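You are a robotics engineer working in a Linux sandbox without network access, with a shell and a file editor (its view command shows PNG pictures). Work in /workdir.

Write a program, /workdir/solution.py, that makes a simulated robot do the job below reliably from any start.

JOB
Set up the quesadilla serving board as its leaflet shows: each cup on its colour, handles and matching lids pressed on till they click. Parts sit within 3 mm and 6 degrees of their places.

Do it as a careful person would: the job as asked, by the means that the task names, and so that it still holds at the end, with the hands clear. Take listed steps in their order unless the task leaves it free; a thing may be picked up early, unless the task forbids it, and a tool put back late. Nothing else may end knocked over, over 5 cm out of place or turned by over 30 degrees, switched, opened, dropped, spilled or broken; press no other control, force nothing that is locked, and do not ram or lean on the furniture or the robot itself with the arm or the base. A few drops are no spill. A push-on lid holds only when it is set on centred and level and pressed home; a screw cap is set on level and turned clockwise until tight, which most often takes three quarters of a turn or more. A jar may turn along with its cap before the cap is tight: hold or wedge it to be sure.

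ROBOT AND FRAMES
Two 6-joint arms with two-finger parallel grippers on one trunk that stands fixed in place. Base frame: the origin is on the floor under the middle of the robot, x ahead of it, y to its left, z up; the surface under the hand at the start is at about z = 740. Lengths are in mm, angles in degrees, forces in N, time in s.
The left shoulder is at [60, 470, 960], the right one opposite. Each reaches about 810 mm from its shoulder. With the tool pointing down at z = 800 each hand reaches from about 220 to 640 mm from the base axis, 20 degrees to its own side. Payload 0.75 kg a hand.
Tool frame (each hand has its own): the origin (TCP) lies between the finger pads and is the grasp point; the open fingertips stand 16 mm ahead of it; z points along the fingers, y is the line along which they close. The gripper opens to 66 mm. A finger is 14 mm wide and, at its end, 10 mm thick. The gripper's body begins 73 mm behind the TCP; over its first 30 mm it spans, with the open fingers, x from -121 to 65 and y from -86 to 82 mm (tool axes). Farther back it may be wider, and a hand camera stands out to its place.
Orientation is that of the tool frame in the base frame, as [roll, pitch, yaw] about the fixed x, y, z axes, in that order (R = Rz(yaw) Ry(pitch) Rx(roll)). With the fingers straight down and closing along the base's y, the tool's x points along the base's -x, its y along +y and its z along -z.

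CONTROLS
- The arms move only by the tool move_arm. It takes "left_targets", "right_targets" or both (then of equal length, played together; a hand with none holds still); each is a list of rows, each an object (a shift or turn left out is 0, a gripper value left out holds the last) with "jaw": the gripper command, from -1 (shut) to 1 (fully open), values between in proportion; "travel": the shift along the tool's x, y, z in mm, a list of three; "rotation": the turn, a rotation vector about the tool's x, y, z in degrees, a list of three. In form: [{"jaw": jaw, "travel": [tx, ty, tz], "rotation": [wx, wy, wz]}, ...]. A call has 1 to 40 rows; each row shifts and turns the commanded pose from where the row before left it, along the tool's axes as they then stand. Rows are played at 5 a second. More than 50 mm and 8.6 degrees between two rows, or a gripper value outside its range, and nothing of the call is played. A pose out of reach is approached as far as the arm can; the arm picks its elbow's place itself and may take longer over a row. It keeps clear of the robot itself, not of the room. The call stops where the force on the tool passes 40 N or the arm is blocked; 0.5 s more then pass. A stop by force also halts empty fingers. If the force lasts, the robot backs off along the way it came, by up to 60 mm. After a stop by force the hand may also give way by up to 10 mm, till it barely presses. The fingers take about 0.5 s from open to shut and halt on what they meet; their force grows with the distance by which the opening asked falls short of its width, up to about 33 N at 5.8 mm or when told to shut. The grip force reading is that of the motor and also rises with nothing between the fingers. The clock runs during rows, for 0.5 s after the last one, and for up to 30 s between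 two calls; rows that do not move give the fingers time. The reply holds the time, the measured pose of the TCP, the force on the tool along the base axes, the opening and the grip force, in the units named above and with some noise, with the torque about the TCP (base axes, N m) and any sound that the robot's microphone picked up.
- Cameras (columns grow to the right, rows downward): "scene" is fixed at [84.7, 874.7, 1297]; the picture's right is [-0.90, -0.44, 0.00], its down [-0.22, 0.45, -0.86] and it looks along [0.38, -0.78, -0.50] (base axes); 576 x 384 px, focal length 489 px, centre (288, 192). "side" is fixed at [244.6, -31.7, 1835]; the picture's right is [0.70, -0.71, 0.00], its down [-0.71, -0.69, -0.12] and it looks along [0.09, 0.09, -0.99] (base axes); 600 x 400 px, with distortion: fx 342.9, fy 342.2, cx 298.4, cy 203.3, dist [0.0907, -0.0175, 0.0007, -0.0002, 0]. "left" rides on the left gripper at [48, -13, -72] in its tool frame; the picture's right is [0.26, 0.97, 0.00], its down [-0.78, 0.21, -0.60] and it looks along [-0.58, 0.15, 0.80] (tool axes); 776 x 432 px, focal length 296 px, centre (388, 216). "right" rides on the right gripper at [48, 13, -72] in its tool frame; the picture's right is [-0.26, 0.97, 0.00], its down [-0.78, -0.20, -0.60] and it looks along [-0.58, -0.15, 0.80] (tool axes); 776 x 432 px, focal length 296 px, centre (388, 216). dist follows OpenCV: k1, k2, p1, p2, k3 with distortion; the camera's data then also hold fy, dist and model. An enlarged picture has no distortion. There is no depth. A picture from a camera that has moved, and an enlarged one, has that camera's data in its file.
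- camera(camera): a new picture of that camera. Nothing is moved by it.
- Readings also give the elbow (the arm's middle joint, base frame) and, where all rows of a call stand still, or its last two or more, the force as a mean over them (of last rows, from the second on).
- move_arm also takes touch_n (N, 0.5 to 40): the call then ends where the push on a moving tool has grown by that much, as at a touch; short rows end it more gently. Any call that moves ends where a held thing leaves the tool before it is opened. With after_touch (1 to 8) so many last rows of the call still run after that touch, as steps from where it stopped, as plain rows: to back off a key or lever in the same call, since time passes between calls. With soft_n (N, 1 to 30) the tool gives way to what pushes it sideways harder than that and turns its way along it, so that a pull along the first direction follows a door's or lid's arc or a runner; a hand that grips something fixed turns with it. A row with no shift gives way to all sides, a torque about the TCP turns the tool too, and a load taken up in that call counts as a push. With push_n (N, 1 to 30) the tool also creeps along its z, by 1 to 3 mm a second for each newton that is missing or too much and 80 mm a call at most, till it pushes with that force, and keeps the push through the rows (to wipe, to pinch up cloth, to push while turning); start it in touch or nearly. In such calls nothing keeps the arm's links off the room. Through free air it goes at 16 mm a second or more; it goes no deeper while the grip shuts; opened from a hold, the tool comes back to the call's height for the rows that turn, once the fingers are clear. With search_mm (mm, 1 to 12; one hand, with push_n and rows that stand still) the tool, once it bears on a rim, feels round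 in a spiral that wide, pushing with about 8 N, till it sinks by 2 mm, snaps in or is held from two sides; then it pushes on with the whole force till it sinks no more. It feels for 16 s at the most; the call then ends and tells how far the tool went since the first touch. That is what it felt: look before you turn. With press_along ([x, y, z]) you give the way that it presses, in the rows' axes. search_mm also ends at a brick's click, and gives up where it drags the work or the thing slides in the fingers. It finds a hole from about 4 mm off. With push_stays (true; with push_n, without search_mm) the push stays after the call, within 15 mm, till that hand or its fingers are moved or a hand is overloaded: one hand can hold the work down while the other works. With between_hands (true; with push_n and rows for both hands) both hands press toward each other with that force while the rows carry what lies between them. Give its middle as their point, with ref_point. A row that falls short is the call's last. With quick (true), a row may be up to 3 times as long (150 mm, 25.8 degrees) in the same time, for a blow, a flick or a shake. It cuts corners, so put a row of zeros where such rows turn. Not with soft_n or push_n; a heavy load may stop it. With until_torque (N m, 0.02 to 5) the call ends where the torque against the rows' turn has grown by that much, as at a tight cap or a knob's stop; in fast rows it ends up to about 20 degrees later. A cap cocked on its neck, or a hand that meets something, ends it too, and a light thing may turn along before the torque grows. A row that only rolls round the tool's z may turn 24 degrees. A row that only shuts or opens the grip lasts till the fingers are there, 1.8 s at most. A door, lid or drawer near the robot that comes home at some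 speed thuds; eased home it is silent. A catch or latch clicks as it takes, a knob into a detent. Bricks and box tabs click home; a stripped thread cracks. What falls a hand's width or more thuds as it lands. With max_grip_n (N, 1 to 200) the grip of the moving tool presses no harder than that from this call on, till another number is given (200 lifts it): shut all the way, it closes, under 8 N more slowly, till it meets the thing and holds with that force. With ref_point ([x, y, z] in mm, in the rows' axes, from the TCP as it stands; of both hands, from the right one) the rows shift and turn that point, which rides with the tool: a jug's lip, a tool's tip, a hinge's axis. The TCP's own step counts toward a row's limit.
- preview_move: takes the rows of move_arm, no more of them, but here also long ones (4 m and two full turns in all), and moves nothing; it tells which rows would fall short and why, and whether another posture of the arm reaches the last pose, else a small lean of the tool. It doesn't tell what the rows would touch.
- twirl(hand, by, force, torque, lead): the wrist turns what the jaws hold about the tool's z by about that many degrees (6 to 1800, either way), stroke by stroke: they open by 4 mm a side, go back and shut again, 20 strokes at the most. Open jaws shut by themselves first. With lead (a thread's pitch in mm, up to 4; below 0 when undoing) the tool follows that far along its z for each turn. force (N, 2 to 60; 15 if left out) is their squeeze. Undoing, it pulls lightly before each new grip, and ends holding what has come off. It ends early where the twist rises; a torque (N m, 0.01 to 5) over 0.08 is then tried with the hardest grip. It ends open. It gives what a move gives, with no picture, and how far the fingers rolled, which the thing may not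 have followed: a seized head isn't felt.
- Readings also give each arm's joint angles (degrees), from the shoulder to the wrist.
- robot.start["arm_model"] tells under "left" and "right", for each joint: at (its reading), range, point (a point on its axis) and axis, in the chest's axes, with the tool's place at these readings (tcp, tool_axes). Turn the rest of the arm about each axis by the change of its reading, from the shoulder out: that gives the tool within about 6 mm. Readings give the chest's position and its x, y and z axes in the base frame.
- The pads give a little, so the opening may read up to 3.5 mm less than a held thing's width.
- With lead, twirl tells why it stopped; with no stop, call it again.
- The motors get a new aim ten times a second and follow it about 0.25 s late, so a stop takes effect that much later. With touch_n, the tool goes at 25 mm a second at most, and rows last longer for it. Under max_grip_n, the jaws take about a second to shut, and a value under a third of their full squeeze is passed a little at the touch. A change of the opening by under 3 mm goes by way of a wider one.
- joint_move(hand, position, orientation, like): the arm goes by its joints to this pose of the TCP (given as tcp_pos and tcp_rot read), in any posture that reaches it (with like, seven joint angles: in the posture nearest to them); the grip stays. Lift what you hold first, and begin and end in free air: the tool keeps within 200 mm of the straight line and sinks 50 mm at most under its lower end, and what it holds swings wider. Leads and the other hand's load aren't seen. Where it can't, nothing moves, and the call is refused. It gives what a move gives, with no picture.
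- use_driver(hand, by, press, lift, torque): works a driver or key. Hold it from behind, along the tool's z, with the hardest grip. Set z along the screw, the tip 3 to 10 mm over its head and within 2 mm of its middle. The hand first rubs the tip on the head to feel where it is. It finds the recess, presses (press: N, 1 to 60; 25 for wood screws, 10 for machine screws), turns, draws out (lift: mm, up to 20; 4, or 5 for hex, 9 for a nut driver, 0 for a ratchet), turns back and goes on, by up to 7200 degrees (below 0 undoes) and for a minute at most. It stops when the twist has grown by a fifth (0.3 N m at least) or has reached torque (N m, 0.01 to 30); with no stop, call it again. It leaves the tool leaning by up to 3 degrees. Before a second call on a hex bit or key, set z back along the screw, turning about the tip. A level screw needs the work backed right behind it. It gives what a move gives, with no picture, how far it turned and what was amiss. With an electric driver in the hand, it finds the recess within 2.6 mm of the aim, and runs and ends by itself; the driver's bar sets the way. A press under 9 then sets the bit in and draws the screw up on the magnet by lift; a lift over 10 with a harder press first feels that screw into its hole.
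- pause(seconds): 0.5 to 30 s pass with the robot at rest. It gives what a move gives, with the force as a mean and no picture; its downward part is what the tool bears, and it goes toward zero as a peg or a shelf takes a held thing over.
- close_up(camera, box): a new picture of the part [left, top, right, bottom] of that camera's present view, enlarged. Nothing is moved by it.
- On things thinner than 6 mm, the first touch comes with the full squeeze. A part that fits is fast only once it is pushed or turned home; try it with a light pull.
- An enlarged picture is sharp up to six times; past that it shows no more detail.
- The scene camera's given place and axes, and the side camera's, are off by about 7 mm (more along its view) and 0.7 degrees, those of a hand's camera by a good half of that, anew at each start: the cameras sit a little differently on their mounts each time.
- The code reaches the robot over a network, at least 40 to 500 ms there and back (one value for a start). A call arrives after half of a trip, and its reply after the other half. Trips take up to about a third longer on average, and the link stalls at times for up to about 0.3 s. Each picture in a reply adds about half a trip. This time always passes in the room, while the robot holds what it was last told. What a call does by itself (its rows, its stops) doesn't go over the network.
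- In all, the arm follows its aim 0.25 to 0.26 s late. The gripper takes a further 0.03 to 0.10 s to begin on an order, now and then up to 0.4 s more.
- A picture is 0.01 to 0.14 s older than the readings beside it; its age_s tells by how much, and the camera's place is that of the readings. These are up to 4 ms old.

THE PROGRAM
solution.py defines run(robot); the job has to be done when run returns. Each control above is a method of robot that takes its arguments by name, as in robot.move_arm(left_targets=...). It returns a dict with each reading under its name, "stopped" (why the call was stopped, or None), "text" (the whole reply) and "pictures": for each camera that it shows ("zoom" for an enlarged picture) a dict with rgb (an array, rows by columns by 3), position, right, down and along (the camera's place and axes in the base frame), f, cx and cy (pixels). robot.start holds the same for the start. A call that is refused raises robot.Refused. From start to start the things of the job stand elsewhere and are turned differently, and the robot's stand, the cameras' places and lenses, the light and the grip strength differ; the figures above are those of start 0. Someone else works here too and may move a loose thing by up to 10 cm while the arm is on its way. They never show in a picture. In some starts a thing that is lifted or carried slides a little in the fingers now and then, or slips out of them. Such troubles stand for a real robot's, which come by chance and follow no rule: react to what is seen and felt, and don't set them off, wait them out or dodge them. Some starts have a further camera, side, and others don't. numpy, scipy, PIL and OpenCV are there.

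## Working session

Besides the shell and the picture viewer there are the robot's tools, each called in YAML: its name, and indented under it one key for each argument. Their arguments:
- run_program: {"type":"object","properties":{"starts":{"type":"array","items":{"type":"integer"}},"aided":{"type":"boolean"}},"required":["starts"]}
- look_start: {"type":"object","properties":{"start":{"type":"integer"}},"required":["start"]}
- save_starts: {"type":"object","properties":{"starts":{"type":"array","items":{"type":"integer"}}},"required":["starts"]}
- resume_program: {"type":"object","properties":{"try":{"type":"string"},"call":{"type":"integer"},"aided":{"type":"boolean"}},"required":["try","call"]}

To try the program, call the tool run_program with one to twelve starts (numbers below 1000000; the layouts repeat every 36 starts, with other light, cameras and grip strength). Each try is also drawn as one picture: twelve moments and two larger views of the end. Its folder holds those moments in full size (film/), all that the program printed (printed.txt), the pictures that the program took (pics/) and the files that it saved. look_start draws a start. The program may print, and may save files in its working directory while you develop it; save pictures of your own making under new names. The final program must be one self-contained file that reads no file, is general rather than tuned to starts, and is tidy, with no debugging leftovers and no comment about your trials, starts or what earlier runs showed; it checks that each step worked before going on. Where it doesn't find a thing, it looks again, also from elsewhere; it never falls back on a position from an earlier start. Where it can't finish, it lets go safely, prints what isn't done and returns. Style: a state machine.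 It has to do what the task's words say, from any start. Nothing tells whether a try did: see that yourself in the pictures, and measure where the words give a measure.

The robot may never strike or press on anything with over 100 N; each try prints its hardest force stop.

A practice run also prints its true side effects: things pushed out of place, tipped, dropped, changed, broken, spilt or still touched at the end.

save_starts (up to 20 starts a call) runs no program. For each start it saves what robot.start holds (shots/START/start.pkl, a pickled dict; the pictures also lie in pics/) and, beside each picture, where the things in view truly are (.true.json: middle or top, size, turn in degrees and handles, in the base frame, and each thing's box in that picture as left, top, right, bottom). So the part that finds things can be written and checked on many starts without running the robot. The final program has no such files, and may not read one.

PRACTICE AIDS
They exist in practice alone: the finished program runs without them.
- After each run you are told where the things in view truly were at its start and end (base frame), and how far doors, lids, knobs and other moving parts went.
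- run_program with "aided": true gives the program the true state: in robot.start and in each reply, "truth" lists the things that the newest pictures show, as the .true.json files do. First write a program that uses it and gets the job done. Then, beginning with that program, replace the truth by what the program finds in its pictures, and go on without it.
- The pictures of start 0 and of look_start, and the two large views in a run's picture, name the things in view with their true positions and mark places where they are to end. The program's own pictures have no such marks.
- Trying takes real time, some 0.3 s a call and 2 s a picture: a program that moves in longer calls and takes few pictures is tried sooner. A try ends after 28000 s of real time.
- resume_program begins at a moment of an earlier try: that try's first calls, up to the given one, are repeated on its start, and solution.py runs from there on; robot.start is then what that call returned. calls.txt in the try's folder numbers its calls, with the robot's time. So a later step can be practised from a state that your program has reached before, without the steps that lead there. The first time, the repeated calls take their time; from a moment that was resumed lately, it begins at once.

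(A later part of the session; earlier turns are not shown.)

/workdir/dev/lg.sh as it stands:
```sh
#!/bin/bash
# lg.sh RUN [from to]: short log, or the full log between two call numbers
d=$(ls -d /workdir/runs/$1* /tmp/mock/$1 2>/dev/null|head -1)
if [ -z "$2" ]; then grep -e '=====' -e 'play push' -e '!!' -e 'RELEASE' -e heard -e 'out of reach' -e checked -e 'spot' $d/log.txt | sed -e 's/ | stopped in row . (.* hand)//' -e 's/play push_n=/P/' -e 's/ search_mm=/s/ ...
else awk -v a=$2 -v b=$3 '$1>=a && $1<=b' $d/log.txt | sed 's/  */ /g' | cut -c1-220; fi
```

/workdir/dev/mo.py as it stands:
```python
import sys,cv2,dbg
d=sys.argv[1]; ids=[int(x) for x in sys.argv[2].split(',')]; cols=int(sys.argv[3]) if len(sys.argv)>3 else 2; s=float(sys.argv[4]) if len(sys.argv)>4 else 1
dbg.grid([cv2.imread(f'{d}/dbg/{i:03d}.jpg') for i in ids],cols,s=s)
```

View /tmp/m.png

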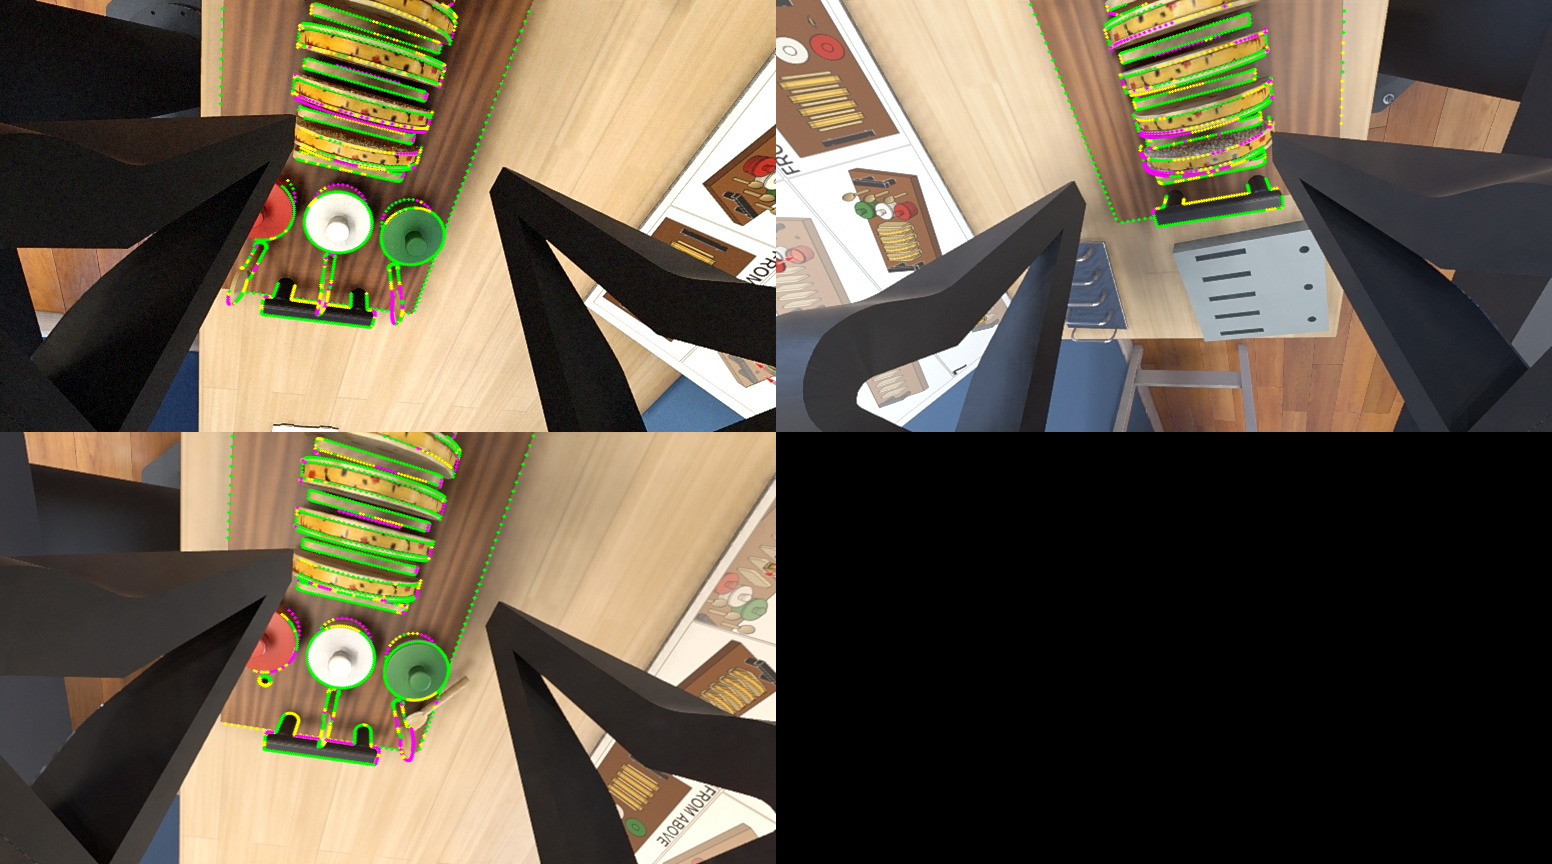

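```bash
cd /workdir/dev; bash lg.sh 017_start5 | grep -A3 '===== ques' | grep -v '^--$'; bash lg.sh 018_start1 548 717 | grep -v -e 'fit .* board' | cut -c1-150
```

```text
710 ===== quesadilla from [546.8 391.1 740.7] to [-10.5 0.0] left cost 0.8 lean 0 open 25
733 -- RELEASE height 0.2 off [ 0.8 -0.5]
740 checked quesadilla [-1.8 -0.7 -0.3 0.4 0.0 0.4] ok
740 ===== quesadilla from [549.5 289.4 743.0] to [-39.5 0.0] left cost 0.4 lean 0 open 25
760 -- RELEASE height 1.9 off [0.2 0.1]
767 checked quesadilla [-0.6 0.1 -0.1 0.3 0.0 1.0] ok
767 ===== quesadilla from [260.8 164.4 743.4] to [-68.5 0.0] left cost 1.0 lean 0 open 25
789 -- RELEASE height 1.3 off [ 0.3 -0.6]
796 checked quesadilla [-0.7 -0.1 -0.3 0.3 0.0 0.6] ok
796 ===== quesadilla from [607.3 200.3 740.8] to [-97.5 0.0] left cost 2.3 lean 16 open 25
819 -- RELEASE height 0.0 off [ 1.3 -0.4]
826 checked quesadilla [-0.2 -0.6 -0.1 -0.0 0.0 0.3] ok
830 checked spoon [ 0.1 0.0 -0.2 0.7 -0.1 -1.8] ok
548 fit 202 quesadilla sup 0.65 seen 186 share 1.00 d [-0.1 0.2 -2.4 -0.0 0.0 0.2] at [461.3 228.6 739.6]
549 move l 3 [461.4 214.6 820.9] err [-0.1 -0.8 -0.1] 0.3 Fz 1.8 op 65.7 
550 fit 203 quesadilla sup 0.69 seen 183 share 1.00 d [-0.4 0.1 -2.8 -0.0 0.0 -0.4] at [461.2 228.2 739.2]
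550 -- GRASP
551 move l 4 [461.2 218.3 809.4] err [ 0.6 -0.5 0.0] 0.2 Fz 2.3 op 25.5 
552 move l 3 [461.2 221.5 795.1] err [-0.8 -0.9 0.6] 0.2 Fz 3.0 op 25.5 
553 move l 3 [461.2 221.5 790.1] err [-0.7 0.5 -0.3] 0.1 Fz 1.1 op 25.5 
554 play max_grip_n=15 [460.7 221.7 790.2] op 13.4 grip 15.7 F [-4.5 2.7 0.4] 
555 move l 3 [460.7 221.7 798.2] err [-0.4 1.8 -1.4] 0.4 Fz -4.2 op 13.4 
556 move l 5 [460.7 221.7 835.2] err [-1.0 -0.7 -2.2] 0.4 Fz -4.3 op 13.4 
556 -- ALIGN
557 move l 21 [379.6 -61.5 893.3] err [ -0.6 0.7 -14.6] 1.3 Fz 0.7 op 13.4 
558 fit 204 quesadilla sup 0.72 seen 121 share 0.69 d [ 0.1 0.2 -0.6 0.1 -0.1 -0.2] at [384.6 -59.3 827.3]
558 fit 205 quesadilla sup 0.72 seen 123 share 0.70 d [-0.0 0.3 -1.4 0.1 -0.6 -0.2] at [384.8 -59.3 826.5]
559 move l 3 [380.1 -62.2 860.8] err [-0.3 -1.1 8.2] 0.2 Fz -0.9 op 13.4 
560 fit 207 quesadilla sup 0.72 seen 123 share 0.70 d [ 0.1 0.2 -0.5 -0.0 -0.1 -0.4] at [385.8 -62.9 817.5]
560 fit 208 quesadilla sup 0.70 seen 124 share 0.70 d [-0.0 0.2 -1.2 -0.1 -0.4 -0.4] at [385.9 -63.0 816.8]
561 move l 5 [380.1 -61.9 856.6] err [-0.8 -0.7 3.3] 0.3 Fz -1.8 op 13.4 
561 -- INSERT
562 move l 3 [380.1 -61.9 853.6] err [-0.6 -1.2 3.9] 0.4 Fz -1.5 op 13.4 
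563 move l 2 [380.1 -61.9 853.6] err [-0.7 -0.9 0.4] 0.5 Fz -2.8 op 13.4 
564 move l 12 [380.1 -61.9 820.6] err [-0.2 0.2 -0.2] 0.5 Fz 2.1 op 13.4 
565 move l 2 [380.1 -61.9 817.6] err [-0.0 -0.8 1.9] 0.4 Fz 1.0 op 13.4 
566 move l 1 [380.1 -61.9 817.6] err [ 0.1 0.5 -1.7] 0.1 Fz 0.8 op 13.4 
566 -- RELEASE height -0.7 off [0.0 0.5]
567 play max_grip_n=200.0 [379.8 -61.4 815.2] op 21.3 grip 0.2 F [-2.4 6.7 -0.1] 
568 move l 3 [379.8 -61.4 823.2] err [0.4 0.0 5.6] 0.4 Fz -2.6 op 21.3 
569 move l 4 [379.8 -61.4 847.2] err [-1.1 0.6 2.9] 0.4 Fz -4.9 op 21.3 
570 move l 3 [359.6 -63.2 880.9] err [1.5 1.3 3.6] 0.3 Fz -1.3 op 65.9 
570 -- CHECK
572 move l 20 [381.3 -56.8 883.0] err [2.3 1.2 1.1] 0.2 Fz 0.7 op 65.9 
573 fit 212 quesadilla sup 0.52 seen 289 share 0.76 d [-0.2 -0.9 0.0 -0.1 0.0 0.5] at [386.7 -60.6 764.2]
573 checked quesadilla [-0.2 -0.9 0.0 -0.1 0.0 0.5] ok
573 ===== quesadilla from [553.5 185.8 742.7] to [-39.5 0.0] left cost 4.6 lean 16 open 25
574 move l 15 [540.5 186.4 864.3] err [2.6 0.1 3.0] 0.2 Fz -1.2 op 65.9 
575 fit 213 quesadilla sup 0.45 seen 138 share 0.73 d [-0.3 1.6 -1.4 0.2 -0.0 1.5] at [553.3 187.4 740.6]
575 !! APPROACH: the quesadilla is not where it was
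575 -- RECOVER
577 move l 3 [543.1 186.8 875.5] err [3.2 1.8 1.2] 0.3 Fz -3.7 op 65.9 
578 move l 5 [543.1 186.8 907.5] err [ 0.1 -0.5 1.2] 0.3 Fz -3.3 op 65.9 
578 -- SEARCH
579 move l 1 [543.2 186.4 908.7] err [ 0.2 -0.3 1.6] 0.0 Fz -3.2 op 65.9 
581 move l 15 [541.1 215.1 987.9] err [-0.6 0.0 -1.8] 0.2 Fz -2.9 op 65.9 
583 move l 17 [524.4 199.4 987.9] err [ 1.3 -0.2 2.5] 0.4 Fz 2.7 op 65.9 
584 spot quesadilla 0.58(555,186,-3) 0.37(534,187,0) 0.36(558,184,-1) 0.26(528,188,168) 0.26(682,-38,128) 0.24(704,90,133) 0.16(490,200,155)
584 ===== quesadilla from [555.4 186.9 740.7] to [-39.5 0.0] left cost 4.6 lean 16 open 25
585 move l 9 [542.4 187.4 862.3] err [ 0.4 0.0 -0.6] 0.2 Fz 1.8 op 65.9 
586 fit 214 quesadilla sup 0.47 seen 142 share 0.76 d [ 0.0 0.7 -1.7 0.2 -0.0 1.7] at [555.5 187.6 740.3]
587 move l 3 [551.2 187.4 825.2] err [-1.0 0.7 -1.0] 0.3 Fz 1.4 op 65.9 
588 fit 215 quesadilla sup 0.71 seen 146 share 0.79 d [-0.9 -1.5 -0.2 -0.0 0.0 -1.7] at [554.6 186.1 741.8]
588 -- GRASP
589 move l 3 [553.1 186.2 815.1] err [-0.4 -1.8 1.0] 0.2 Fz 2.1 op 24.7 
590 move l 3 [555.3 186.1 800.4] err [ 0.7 -0.4 1.0] 0.5 Fz 2.8 op 24.7 
591 move l 3 [555.3 186.1 795.4] err [ 1.2 -0.7 0.6] 0.5 Fz 2.0 op 24.7 
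592 play max_grip_n=15 [557.4 185.0 796.3] op 13.3 grip 15.1 F [ 3.0 -1.9 1.7] 
593 move l 3 [557.4 185.0 804.3] err [-0.1 2.3 -3.4] 0.4 Fz -4.7 op 13.3 
594 move l 5 [557.4 185.0 841.3] err [-2.8 0.2 -4.1] 0.5 Fz -3.5 op 13.3 
594 -- ALIGN
595 move l 15 [386.0 -32.4 896.5] err [-2.0 -0.6 -5.0] 0.1 Fz 1.7 op 13.3 
596 fit 216 quesadilla sup 0.67 seen 105 share 0.54 d [-0.2 0.4 -0.5 0.4 0.1 -0.3] at [381.8 -32.6 836.8]
596 fit 217 quesadilla sup 0.67 seen 105 share 0.53 d [-0.0 0.5 -0.9 0.4 -0.4 -0.4] at [382.0 -32.6 836.4]
597 move l 4 [385.7 -32.5 863.9] err [-0.4 -0.2 -0.0] 0.3 Fz 1.7 op 13.3 
598 fit 219 quesadilla sup 0.70 seen 105 share 0.54 d [-0.1 0.5 -0.2 0.4 0.1 -0.3] at [382.7 -32.6 809.1]
598 fit 220 quesadilla sup 0.70 seen 105 share 0.53 d [-0.1 0.5 -0.3 0.4 -0.2 -0.3] at [382.8 -32.6 809.0]
599 move l 2 [385.8 -32.5 859.1] err [ 0.5 -0.3 -0.7] 0.2 Fz 1.6 op 13.3 
599 -- INSERT
600 move l 1 [385.8 -32.5 856.1] err [ 0.3 0.2 -0.6] 0.2 Fz 1.8 op 13.3 
601 move l 11 [385.8 -32.5 823.1] err [0.6 0.3 1.6] 0.3 Fz 1.7 op 13.3 
602 move l 2 [385.8 -32.5 820.1] err [ 1.1 -0.8 -0.1] 0.1 Fz -0.2 op 13.3 
603 move l 1 [385.8 -32.5 819.7] err [-0.0 0.3 -3.5] 0.2 Fz 2.5 op 13.3 
603 -- RELEASE height -2.9 off [0.1 0.5]
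604 play max_grip_n=200.0 [385.1 -32.6 816.3] op 21.5 grip 0.0 F [-2.8 5.6 1.0] 
605 move l 3 [385.1 -32.6 824.3] err [-1.1 0.0 4.7] 0.1 Fz -2.7 op 21.5 
606 move l 4 [385.1 -32.6 848.3] err [-1.3 -0.3 4.3] 0.6 Fz -3.2 op 21.5 
607 move l 3 [370.9 -33.6 884.2] err [0.8 0.3 3.2] 0.3 Fz -3.4 op 66.3 
607 -- CHECK
609 move l 17 [383.4 -36.4 882.8] err [ 1.0 -0.5 1.7] 0.3 Fz 2.9 op 66.3 
610 fit 224 quesadilla sup 0.64 seen 243 share 0.65 d [-0.8 0.2 -0.4 0.3 -0.0 1.0] at [382.9 -32.8 763.8]
610 checked quesadilla [-0.8 0.2 -0.4 0.3 -0.0 1.0] ok
610 ===== quesadilla from [554.3 149.9 741.4] to [-68.5 0.0] left cost 2.5 lean 8 open 25
611 move l 15 [549.4 150.5 864.3] err [ 0.6 -0.5 1.5] 0.2 Fz 0.2 op 66.3 
612 fit 225 quesadilla sup 0.80 seen 150 share 0.78 d [-3.4 2.1 0.6 0.0 0.0 1.3] at [551.1 152.3 742.6]
613 move l 3 [550.6 152.2 827.8] err [ 0.4 -0.2 1.1] 0.3 Fz 1.7 op 66.3 
614 fit 226 quesadilla sup 0.79 seen 154 share 0.81 d [ 0.5 -0.0 0.9 0.1 -0.0 -0.0] at [551.6 152.2 742.9]
614 -- GRASP
615 move l 4 [552.5 152.1 816.2] err [-0.9 0.8 -1.0] 0.3 Fz 1.5 op 25.0 
616 move l 3 [553.6 152.0 801.3] err [ 0.3 -0.1 0.3] 0.3 Fz 1.6 op 25.0 
617 move l 3 [553.6 152.0 796.3] err [-0.2 0.9 -1.2] 0.3 Fz 1.5 op 25.0 
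618 play max_grip_n=15 [553.2 152.8 796.4] op 13.1 grip 14.9 F [-9.1 5.5 -0.5] 
619 move l 3 [553.2 152.8 804.4] err [ 0.8 -0.1 0.7] 0.5 Fz -3.3 op 13.1 
620 move l 5 [553.2 152.8 841.4] err [-0.4 0.7 -0.4] 0.3 Fz -4.0 op 13.1 
620 -- ALIGN
621 move l 12 [383.0 -3.8 894.7] err [-3.0 0.4 -0.2] 0.4 Fz -1.5 op 13.1 
622 fit 227 quesadilla sup 0.72 seen 116 share 0.60 d [ 0.6 0.3 -0.9 0.5 -0.4 -0.4] at [378.6 -2.9 841.4]
622 fit 228 quesadilla sup 0.74 seen 116 share 0.59 d [-0.4 0.5 -3.5 0.2 0.8 -0.3] at [377.6 -2.8 838.8]
623 move l 5 [382.9 -3.4 862.4] err [ 1.2 -1.4 2.2] 0.3 Fz 2.7 op 13.1 
624 fit 230 quesadilla sup 0.71 seen 117 share 0.60 d [ 0.3 0.4 -0.1 0.4 -0.2 -0.4] at [382.7 -4.9 811.5]
624 fit 231 quesadilla sup 0.74 seen 116 share 0.59 d [-1.7 0.5 -2.1 0.3 1.3 -0.2] at [380.6 -5.0 809.5]
625 move l 3 [382.8 -3.4 857.5] err [ 0.6 -0.2 -0.1] 0.1 Fz 1.7 op 13.1 
625 -- INSERT
626 move l 2 [382.8 -3.4 854.5] err [ 0.7 -0.1 0.2] 0.1 Fz 1.5 op 13.1 
627 move l 12 [382.8 -3.4 821.5] err [0.1 0.4 1.0] 0.2 Fz 2.2 op 13.1 
628 move l 2 [382.8 -3.4 818.5] err [0.0 0.2 0.3] 0.1 Fz 1.7 op 13.1 
628 -- RELEASE height 1.3 off [0.0 0.3]
629 play max_grip_n=200.0 [381.7 -3.4 817.9] op 21.3 grip 0.0 F [-2.4 2.1 0.6] 
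630 move l 3 [381.7 -3.4 825.9] err [-1.1 0.7 -0.5] 0.3 Fz -4.2 op 21.3 
631 move l 4 [381.7 -3.4 849.9] err [-0.5 -0.1 -0.9] 0.3 Fz -3.3 op 21.3 
632 move l 3 [375.7 -3.7 887.5] err [-0.2 -1.0 1.2] 0.3 Fz -2.8 op 65.6 
632 -- CHECK
634 move l 16 [383.2 -11.8 882.6] err [-0.0 0.4 -5.5] 0.5 Fz 1.0 op 65.6 
635 fit 235 quesadilla sup 0.68 seen 254 share 0.68 d [-1.4 0.4 -0.5 0.1 0.0 0.8] at [379.6 -3.6 763.6]
635 checked quesadilla [-1.4 0.4 -0.5 0.1 -0.0 0.8] ok
635 ===== quesadilla from [589.8 91.2 740.8] to [-97.5 0.0] left cost 5.7 lean 24 open 25
636 move l 17 [568.9 92.4 860.0] err [0.3 1.0 0.4] 0.3 Fz 1.4 op 65.6 
637 fit 236 quesadilla sup 0.66 seen 139 share 0.75 d [ 3.6 0.2 -0.3 0.1 -0.0 0.3] at [593.4 91.2 741.7]
638 move l 3 [585.4 91.4 825.7] err [ 0.7 -1.2 2.1] 0.3 Fz 1.2 op 65.6 
639 fit 237 quesadilla sup 0.67 seen 132 share 0.73 d [-1.1 0.5 -3.2 0.1 0.0 0.0] at [592.3 91.7 738.8]
639 -- GRASP
640 move l 5 [588.4 91.8 811.7] err [ 1.3 -1.5 3.3] 0.4 Fz 1.9 op 25.7 
641 move l 3 [591.7 91.6 797.4] err [ 0.2 -1.3 3.0] 0.7 Fz 2.0 op 25.7 
642 move l 4 [591.7 91.6 792.4] err [-1.7 2.1 -4.5] 0.3 Fz 0.7 op 25.7 
643 move l 2 [591.7 91.6 787.6] err [-0.6 1.7 -2.3] 0.5 Fz 1.4 op 25.7 
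643 !! GRASP: the hand does not get to the quesadilla
643 -- RECOVER
645 play max_grip_n=200.0 [591.0 93.2 786.0] op 33.5 grip 0.1 F [-3.6 3.8 -0.1] 
646 move l 3 [591.0 93.2 794.0] err [-0.1 -0.2 1.7] 0.5 Fz -2.8 op 33.5 
647 move l 5 [591.0 93.2 826.0] err [-1.1 -0.7 1.5] 0.1 Fz -3.4 op 33.5 
647 ===== quesadilla from [592.3 91.7 738.8] to [-97.5 0.0] left cost 5.9 lean 24 open 25
648 move l 1 [589.8 92.5 865.9] err [-2.5 -1.5 1.5] 0.2 Fz -3.3 op 33.5 
650 move l 4 [571.4 92.4 858.0] err [ 1.2 -0.4 5.8] 0.6 Fz -2.0 op 65.6 
651 fit 238 quesadilla sup 0.65 seen 131 share 0.72 d [ 2.5 -0.4 -0.2 0.1 -0.0 0.0] at [594.7 91.2 741.8]
652 move l 3 [586.8 91.4 825.8] err [-0.6 -1.2 -0.6] 0.3 Fz 0.9 op 65.6 
653 fit 239 quesadilla sup 0.65 seen 133 share 0.73 d [-1.8 0.5 -4.0 0.1 0.1 -0.2] at [592.9 91.8 738.0]
653 -- GRASP
654 move l 4 [589.1 91.9 810.9] err [-0.6 -0.8 0.3] 0.3 Fz 2.0 op 25.2 
655 move l 3 [592.3 91.8 796.6] err [ 0.1 0.6 -0.8] 0.1 Fz 0.8 op 25.2 
656 move l 2 [592.3 91.8 791.6] err [0.6 0.6 1.5] 0.2 Fz 1.9 op 25.2 
657 play max_grip_n=15 [592.7 92.1 792.9] op 13.3 grip 16.0 F [ 1.7 -0.1 2.0] 
658 move l 3 [592.7 92.1 800.9] err [-0.6 1.5 -1.9] 0.5 Fz -3.9 op 13.3 
659 move l 5 [592.7 92.1 837.9] err [-1.0 -0.5 -4.3] 0.5 Fz -3.8 op 13.3 
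659 -- ALIGN
660 move l 14 [378.5 25.1 897.4] err [ 1.3 -1.9 2.5] 0.4 Fz -0.7 op 13.3 
661 fit 240 quesadilla sup 0.67 seen 106 share 0.56 d [ 0.8 0.5 1.4 0.2 -0.7 -0.4] at [380.5 23.4 846.2]
661 fit 241 quesadilla sup 0.69 seen 105 share 0.55 d [-0.0 0.4 2.1 0.2 -1.2 -0.3] at [379.7 23.3 846.9]
662 move l 5 [378.3 24.4 863.0] err [-0.0 -1.6 1.0] 0.2 Fz 2.2 op 13.3 
663 fit 243 quesadilla sup 0.67 seen 105 share 0.56 d [-1.4 0.6 -0.5 0.2 0.9 -0.1] at [377.1 23.3 809.8]
663 fit 244 quesadilla sup 0.67 seen 103 share 0.54 d [-2.9 0.6 -0.9 0.2 0.7 0.1] at [375.6 23.2 809.4]
664 move l 2 [378.7 24.6 858.3] err [ 0.7 -0.4 -1.6] 0.2 Fz 1.6 op 13.3 
664 -- INSERT
665 move l 1 [378.7 24.6 855.3] err [-0.2 0.6 -2.0] 0.2 Fz 1.4 op 13.3 
666 move l 11 [378.7 24.6 822.3] err [-0.1 -1.0 2.4] 0.4 Fz 1.9 op 13.3 
667 move l 3 [378.7 24.6 819.3] err [-0.3 -0.8 0.9] 0.5 Fz 1.7 op 13.3 
668 move l 1 [378.7 24.6 819.3] err [-0.0 0.4 0.2] 0.3 Fz 2.0 op 13.3 
668 -- RELEASE height 1.2 off [0.1 0.3]
669 play max_grip_n=200.0 [378.7 25.2 819.3] op 21.5 grip 0.0 F [0.5 0.0 0.2] 
670 move l 3 [378.7 25.2 827.3] err [-0.5 1.5 -1.1] 0.2 Fz -3.3 op 21.5 
671 move l 4 [378.7 25.2 851.3] err [-0.5 0.1 -0.9] 0.1 Fz -3.8 op 21.5 
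672 move l 3 [358.1 23.5 884.8] err [ 1.3 0.3 -0.1] 0.4 Fz -1.6 op 66.0 
672 -- CHECK
674 move l 19 [385.4 8.5 881.0] err [ 0.4 0.5 -1.9] 0.4 Fz -1.3 op 66.0 
675 fit 248 quesadilla sup 0.52 seen 225 share 0.64 d [-2.4 0.4 -0.4 -0.2 0.0 1.4] at [375.8 25.3 763.8]
675 checked quesadilla [-2.4 0.4 -0.4 -0.2 0.0 1.4] NOT OK
675 ===== quesadilla from [375.8 25.3 763.8] to [-97.5 0.0] left cost 4.8 lean 0 open 25
676 move l 16 [379.1 26.0 886.8] err [ 1.9 -1.1 3.1] 0.6 Fz -0.2 op 66.0 
677 fit 250 quesadilla sup 0.67 seen 119 share 0.63 d [-1.1 -1.2 -0.0 -0.0 0.0 -1.1] at [375.2 24.2 764.0]
678 move l 3 [378.5 24.8 849.0] err [ 2.1 -0.1 0.3] 0.2 Fz 2.0 op 66.0 
679 fit 252 quesadilla sup 0.68 seen 118 share 0.65 d [ 0.4 -0.1 0.0 0.0 -0.0 -0.2] at [375.8 23.9 763.6]
679 -- GRASP
680 move l 4 [379.1 24.4 836.6] err [ 1.1 -0.8 0.7] 0.3 Fz 2.7 op 25.0 
681 move l 3 [379.1 24.4 821.6] err [ 0.5 -2.5 6.4] 1.0 Fz 10.5 op 24.4 
682 move l 5 [379.1 24.4 816.6] err [ 0.7 -3.6 10.2] 1.8 Fz 15.8 op 24.4 
683 move l 5 [379.1 24.4 816.6] err [ 0.5 -3.0 10.0] 2.2 Fz 15.6 op 24.4 
684 move l 5 [379.1 24.4 816.6] err [ 0.6 -2.0 9.7] 2.6 Fz 17.6 op 24.7 
685 move l 6 [379.1 24.4 816.6] err [ 0.6 -0.6 9.9] 2.6 Fz 15.4 op 25.0 
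685 !! GRASP: the hand does not get to the quesadilla
685 -- RECOVER
687 play max_grip_n=200.0 [379.6 22.6 827.6] op 32.8 grip 0.2 F [-2.0 0.6 7.5] 
688 move l 3 [379.6 22.6 835.6] err [-1.2 6.5 -5.8] 0.8 Fz -2.3 op 33.2 
689 move l 5 [379.6 22.6 867.6] err [ -3.9 3.1 -10.3] 0.2 Fz -3.9 op 33.2 
689 ===== quesadilla from [375.8 23.9 763.6] to [-97.5 0.0] left cost 6.6 lean 8 open 25
690 move l 1 [375.7 25.7 864.2] err [-1.7 1.6 -5.4] 0.6 Fz -1.2 op 33.2 
692 move l 4 [370.9 23.8 886.5] err [ 0.8 -0.2 2.8] 0.4 Fz -3.8 op 65.9 
693 fit 254 quesadilla sup 0.67 seen 107 share 0.59 d [-0.1 0.0 0.0 -0.0 0.0 0.0] at [375.7 23.9 764.3]
694 move l 3 [375.3 24.1 849.5] err [ 0.2 0.1 -0.2] 0.4 Fz 1.8 op 65.9 
695 fit 256 quesadilla sup 0.56 seen 108 share 0.61 d [ 0.3 0.9 0.0 0.0 -0.0 1.6] at [376.1 24.9 763.8]
695 -- GRASP
696 move l 4 [377.0 25.2 837.1] err [-0.1 1.3 -0.6] 0.4 Fz 1.7 op 24.4 
697 move l 3 [378.1 25.3 822.2] err [ 1.3 -1.4 -0.0] 0.4 Fz 1.1 op 24.4 
698 move l 3 [378.1 25.3 817.2] err [ 0.4 -0.1 1.4] 0.4 Fz 1.9 op 24.4 
699 play max_grip_n=15 [378.3 25.7 818.7] op 11.5 grip 12.7 F [-1.4 4.0 0.4] 
700 move l 3 [378.3 25.7 826.7] err [-0.8 1.4 -2.2] 0.5 Fz -4.4 op 11.5 
701 move l 5 [378.3 25.7 863.7] err [-0.0 0.9 -1.9] 0.5 Fz -4.4 op 11.5 
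701 -- ALIGN
702 move l 5 [383.1 25.4 897.0] err [-1.6 -1.9 0.7] 0.2 Fz 2.5 op 11.5 
703 fit 257 quesadilla sup 0.70 seen 110 share 0.56 d [ 1.2 1.1 -1.7 1.8 -0.8 0.3] at [380.3 24.7 841.0]
703 fit 258 quesadilla sup 0.74 seen 108 share 0.54 d [ 1.9 1.5 -6.3 1.1 -0.9 -0.1] at [380.9 25.1 836.5]
704 move l 4 [382.1 26.0 865.8] err [-0.5 -0.3 -1.6] 0.4 Fz 1.5 op 11.5 
705 fit 260 quesadilla sup 0.67 seen 110 share 0.55 d [ 0.8 1.2 -1.0 1.6 -0.5 -0.1] at [380.4 25.1 806.5]
705 fit 261 quesadilla sup 0.71 seen 108 share 0.54 d [ 0.6 1.5 -4.5 1.1 -0.6 -0.3] at [380.2 25.2 803.0]
706 move l 2 [382.0 25.9 861.7] err [-0.8 -0.1 -1.3] 0.4 Fz 0.3 op 11.5 
706 -- INSERT
707 move l 1 [382.0 25.9 858.7] err [-0.3 -0.4 0.4] 0.3 Fz 3.0 op 11.5 
708 move l 12 [382.0 25.9 825.7] err [ 1.7 -0.3 -0.4] 0.4 Fz 2.2 op 11.5 
709 move l 2 [382.0 25.9 822.7] err [-0.3 0.6 -0.9] 0.2 Fz 1.6 op 11.5 
709 -- RELEASE height 0.1 off [-0.4 0.4]
710 play max_grip_n=200.0 [382.2 26.3 821.8] op 20.6 grip 0.1 F [-0.2 -0.7 0.8] 
711 move l 3 [382.2 26.3 829.8] err [-0.3 0.9 2.7] 0.3 Fz -4.7 op 20.6 
712 move l 4 [382.2 26.3 853.8] err [0.6 0.4 2.1] 0.1 Fz -3.9 op 20.6 
713 move l 3 [376.0 27.3 891.4] err [ 0.1 -0.7 1.7] 0.2 Fz -3.8 op 65.3 
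713 -- CHECK
715 move l 17 [387.4 8.9 881.0] err [-0.2 0.0 0.2] 0.3 Fz -2.0 op 65.3 
716 fit 265 quesadilla sup 0.42 seen 246 share 0.68 d [-1.8 -0.8 -0.6 0.2 0.0 -0.3] at [378.5 24.3 763.5]
716 checked quesadilla [ 1.7 -0.0 0.0 0.0 -0.0 0.0] ok
716 -- INSPECT
716 -- CHECK
717 move l 16 [ 340.0 500.0 1030.0] err [-2.3 -0.4 -0.1] 0.1 Fz -3.6 op 65.3 
```

```bash
cd /workdir/dev; python mo.py /workdir/runs/018_start1 207,219,230,243,239,260 2 1
```

```text
(no output)
```

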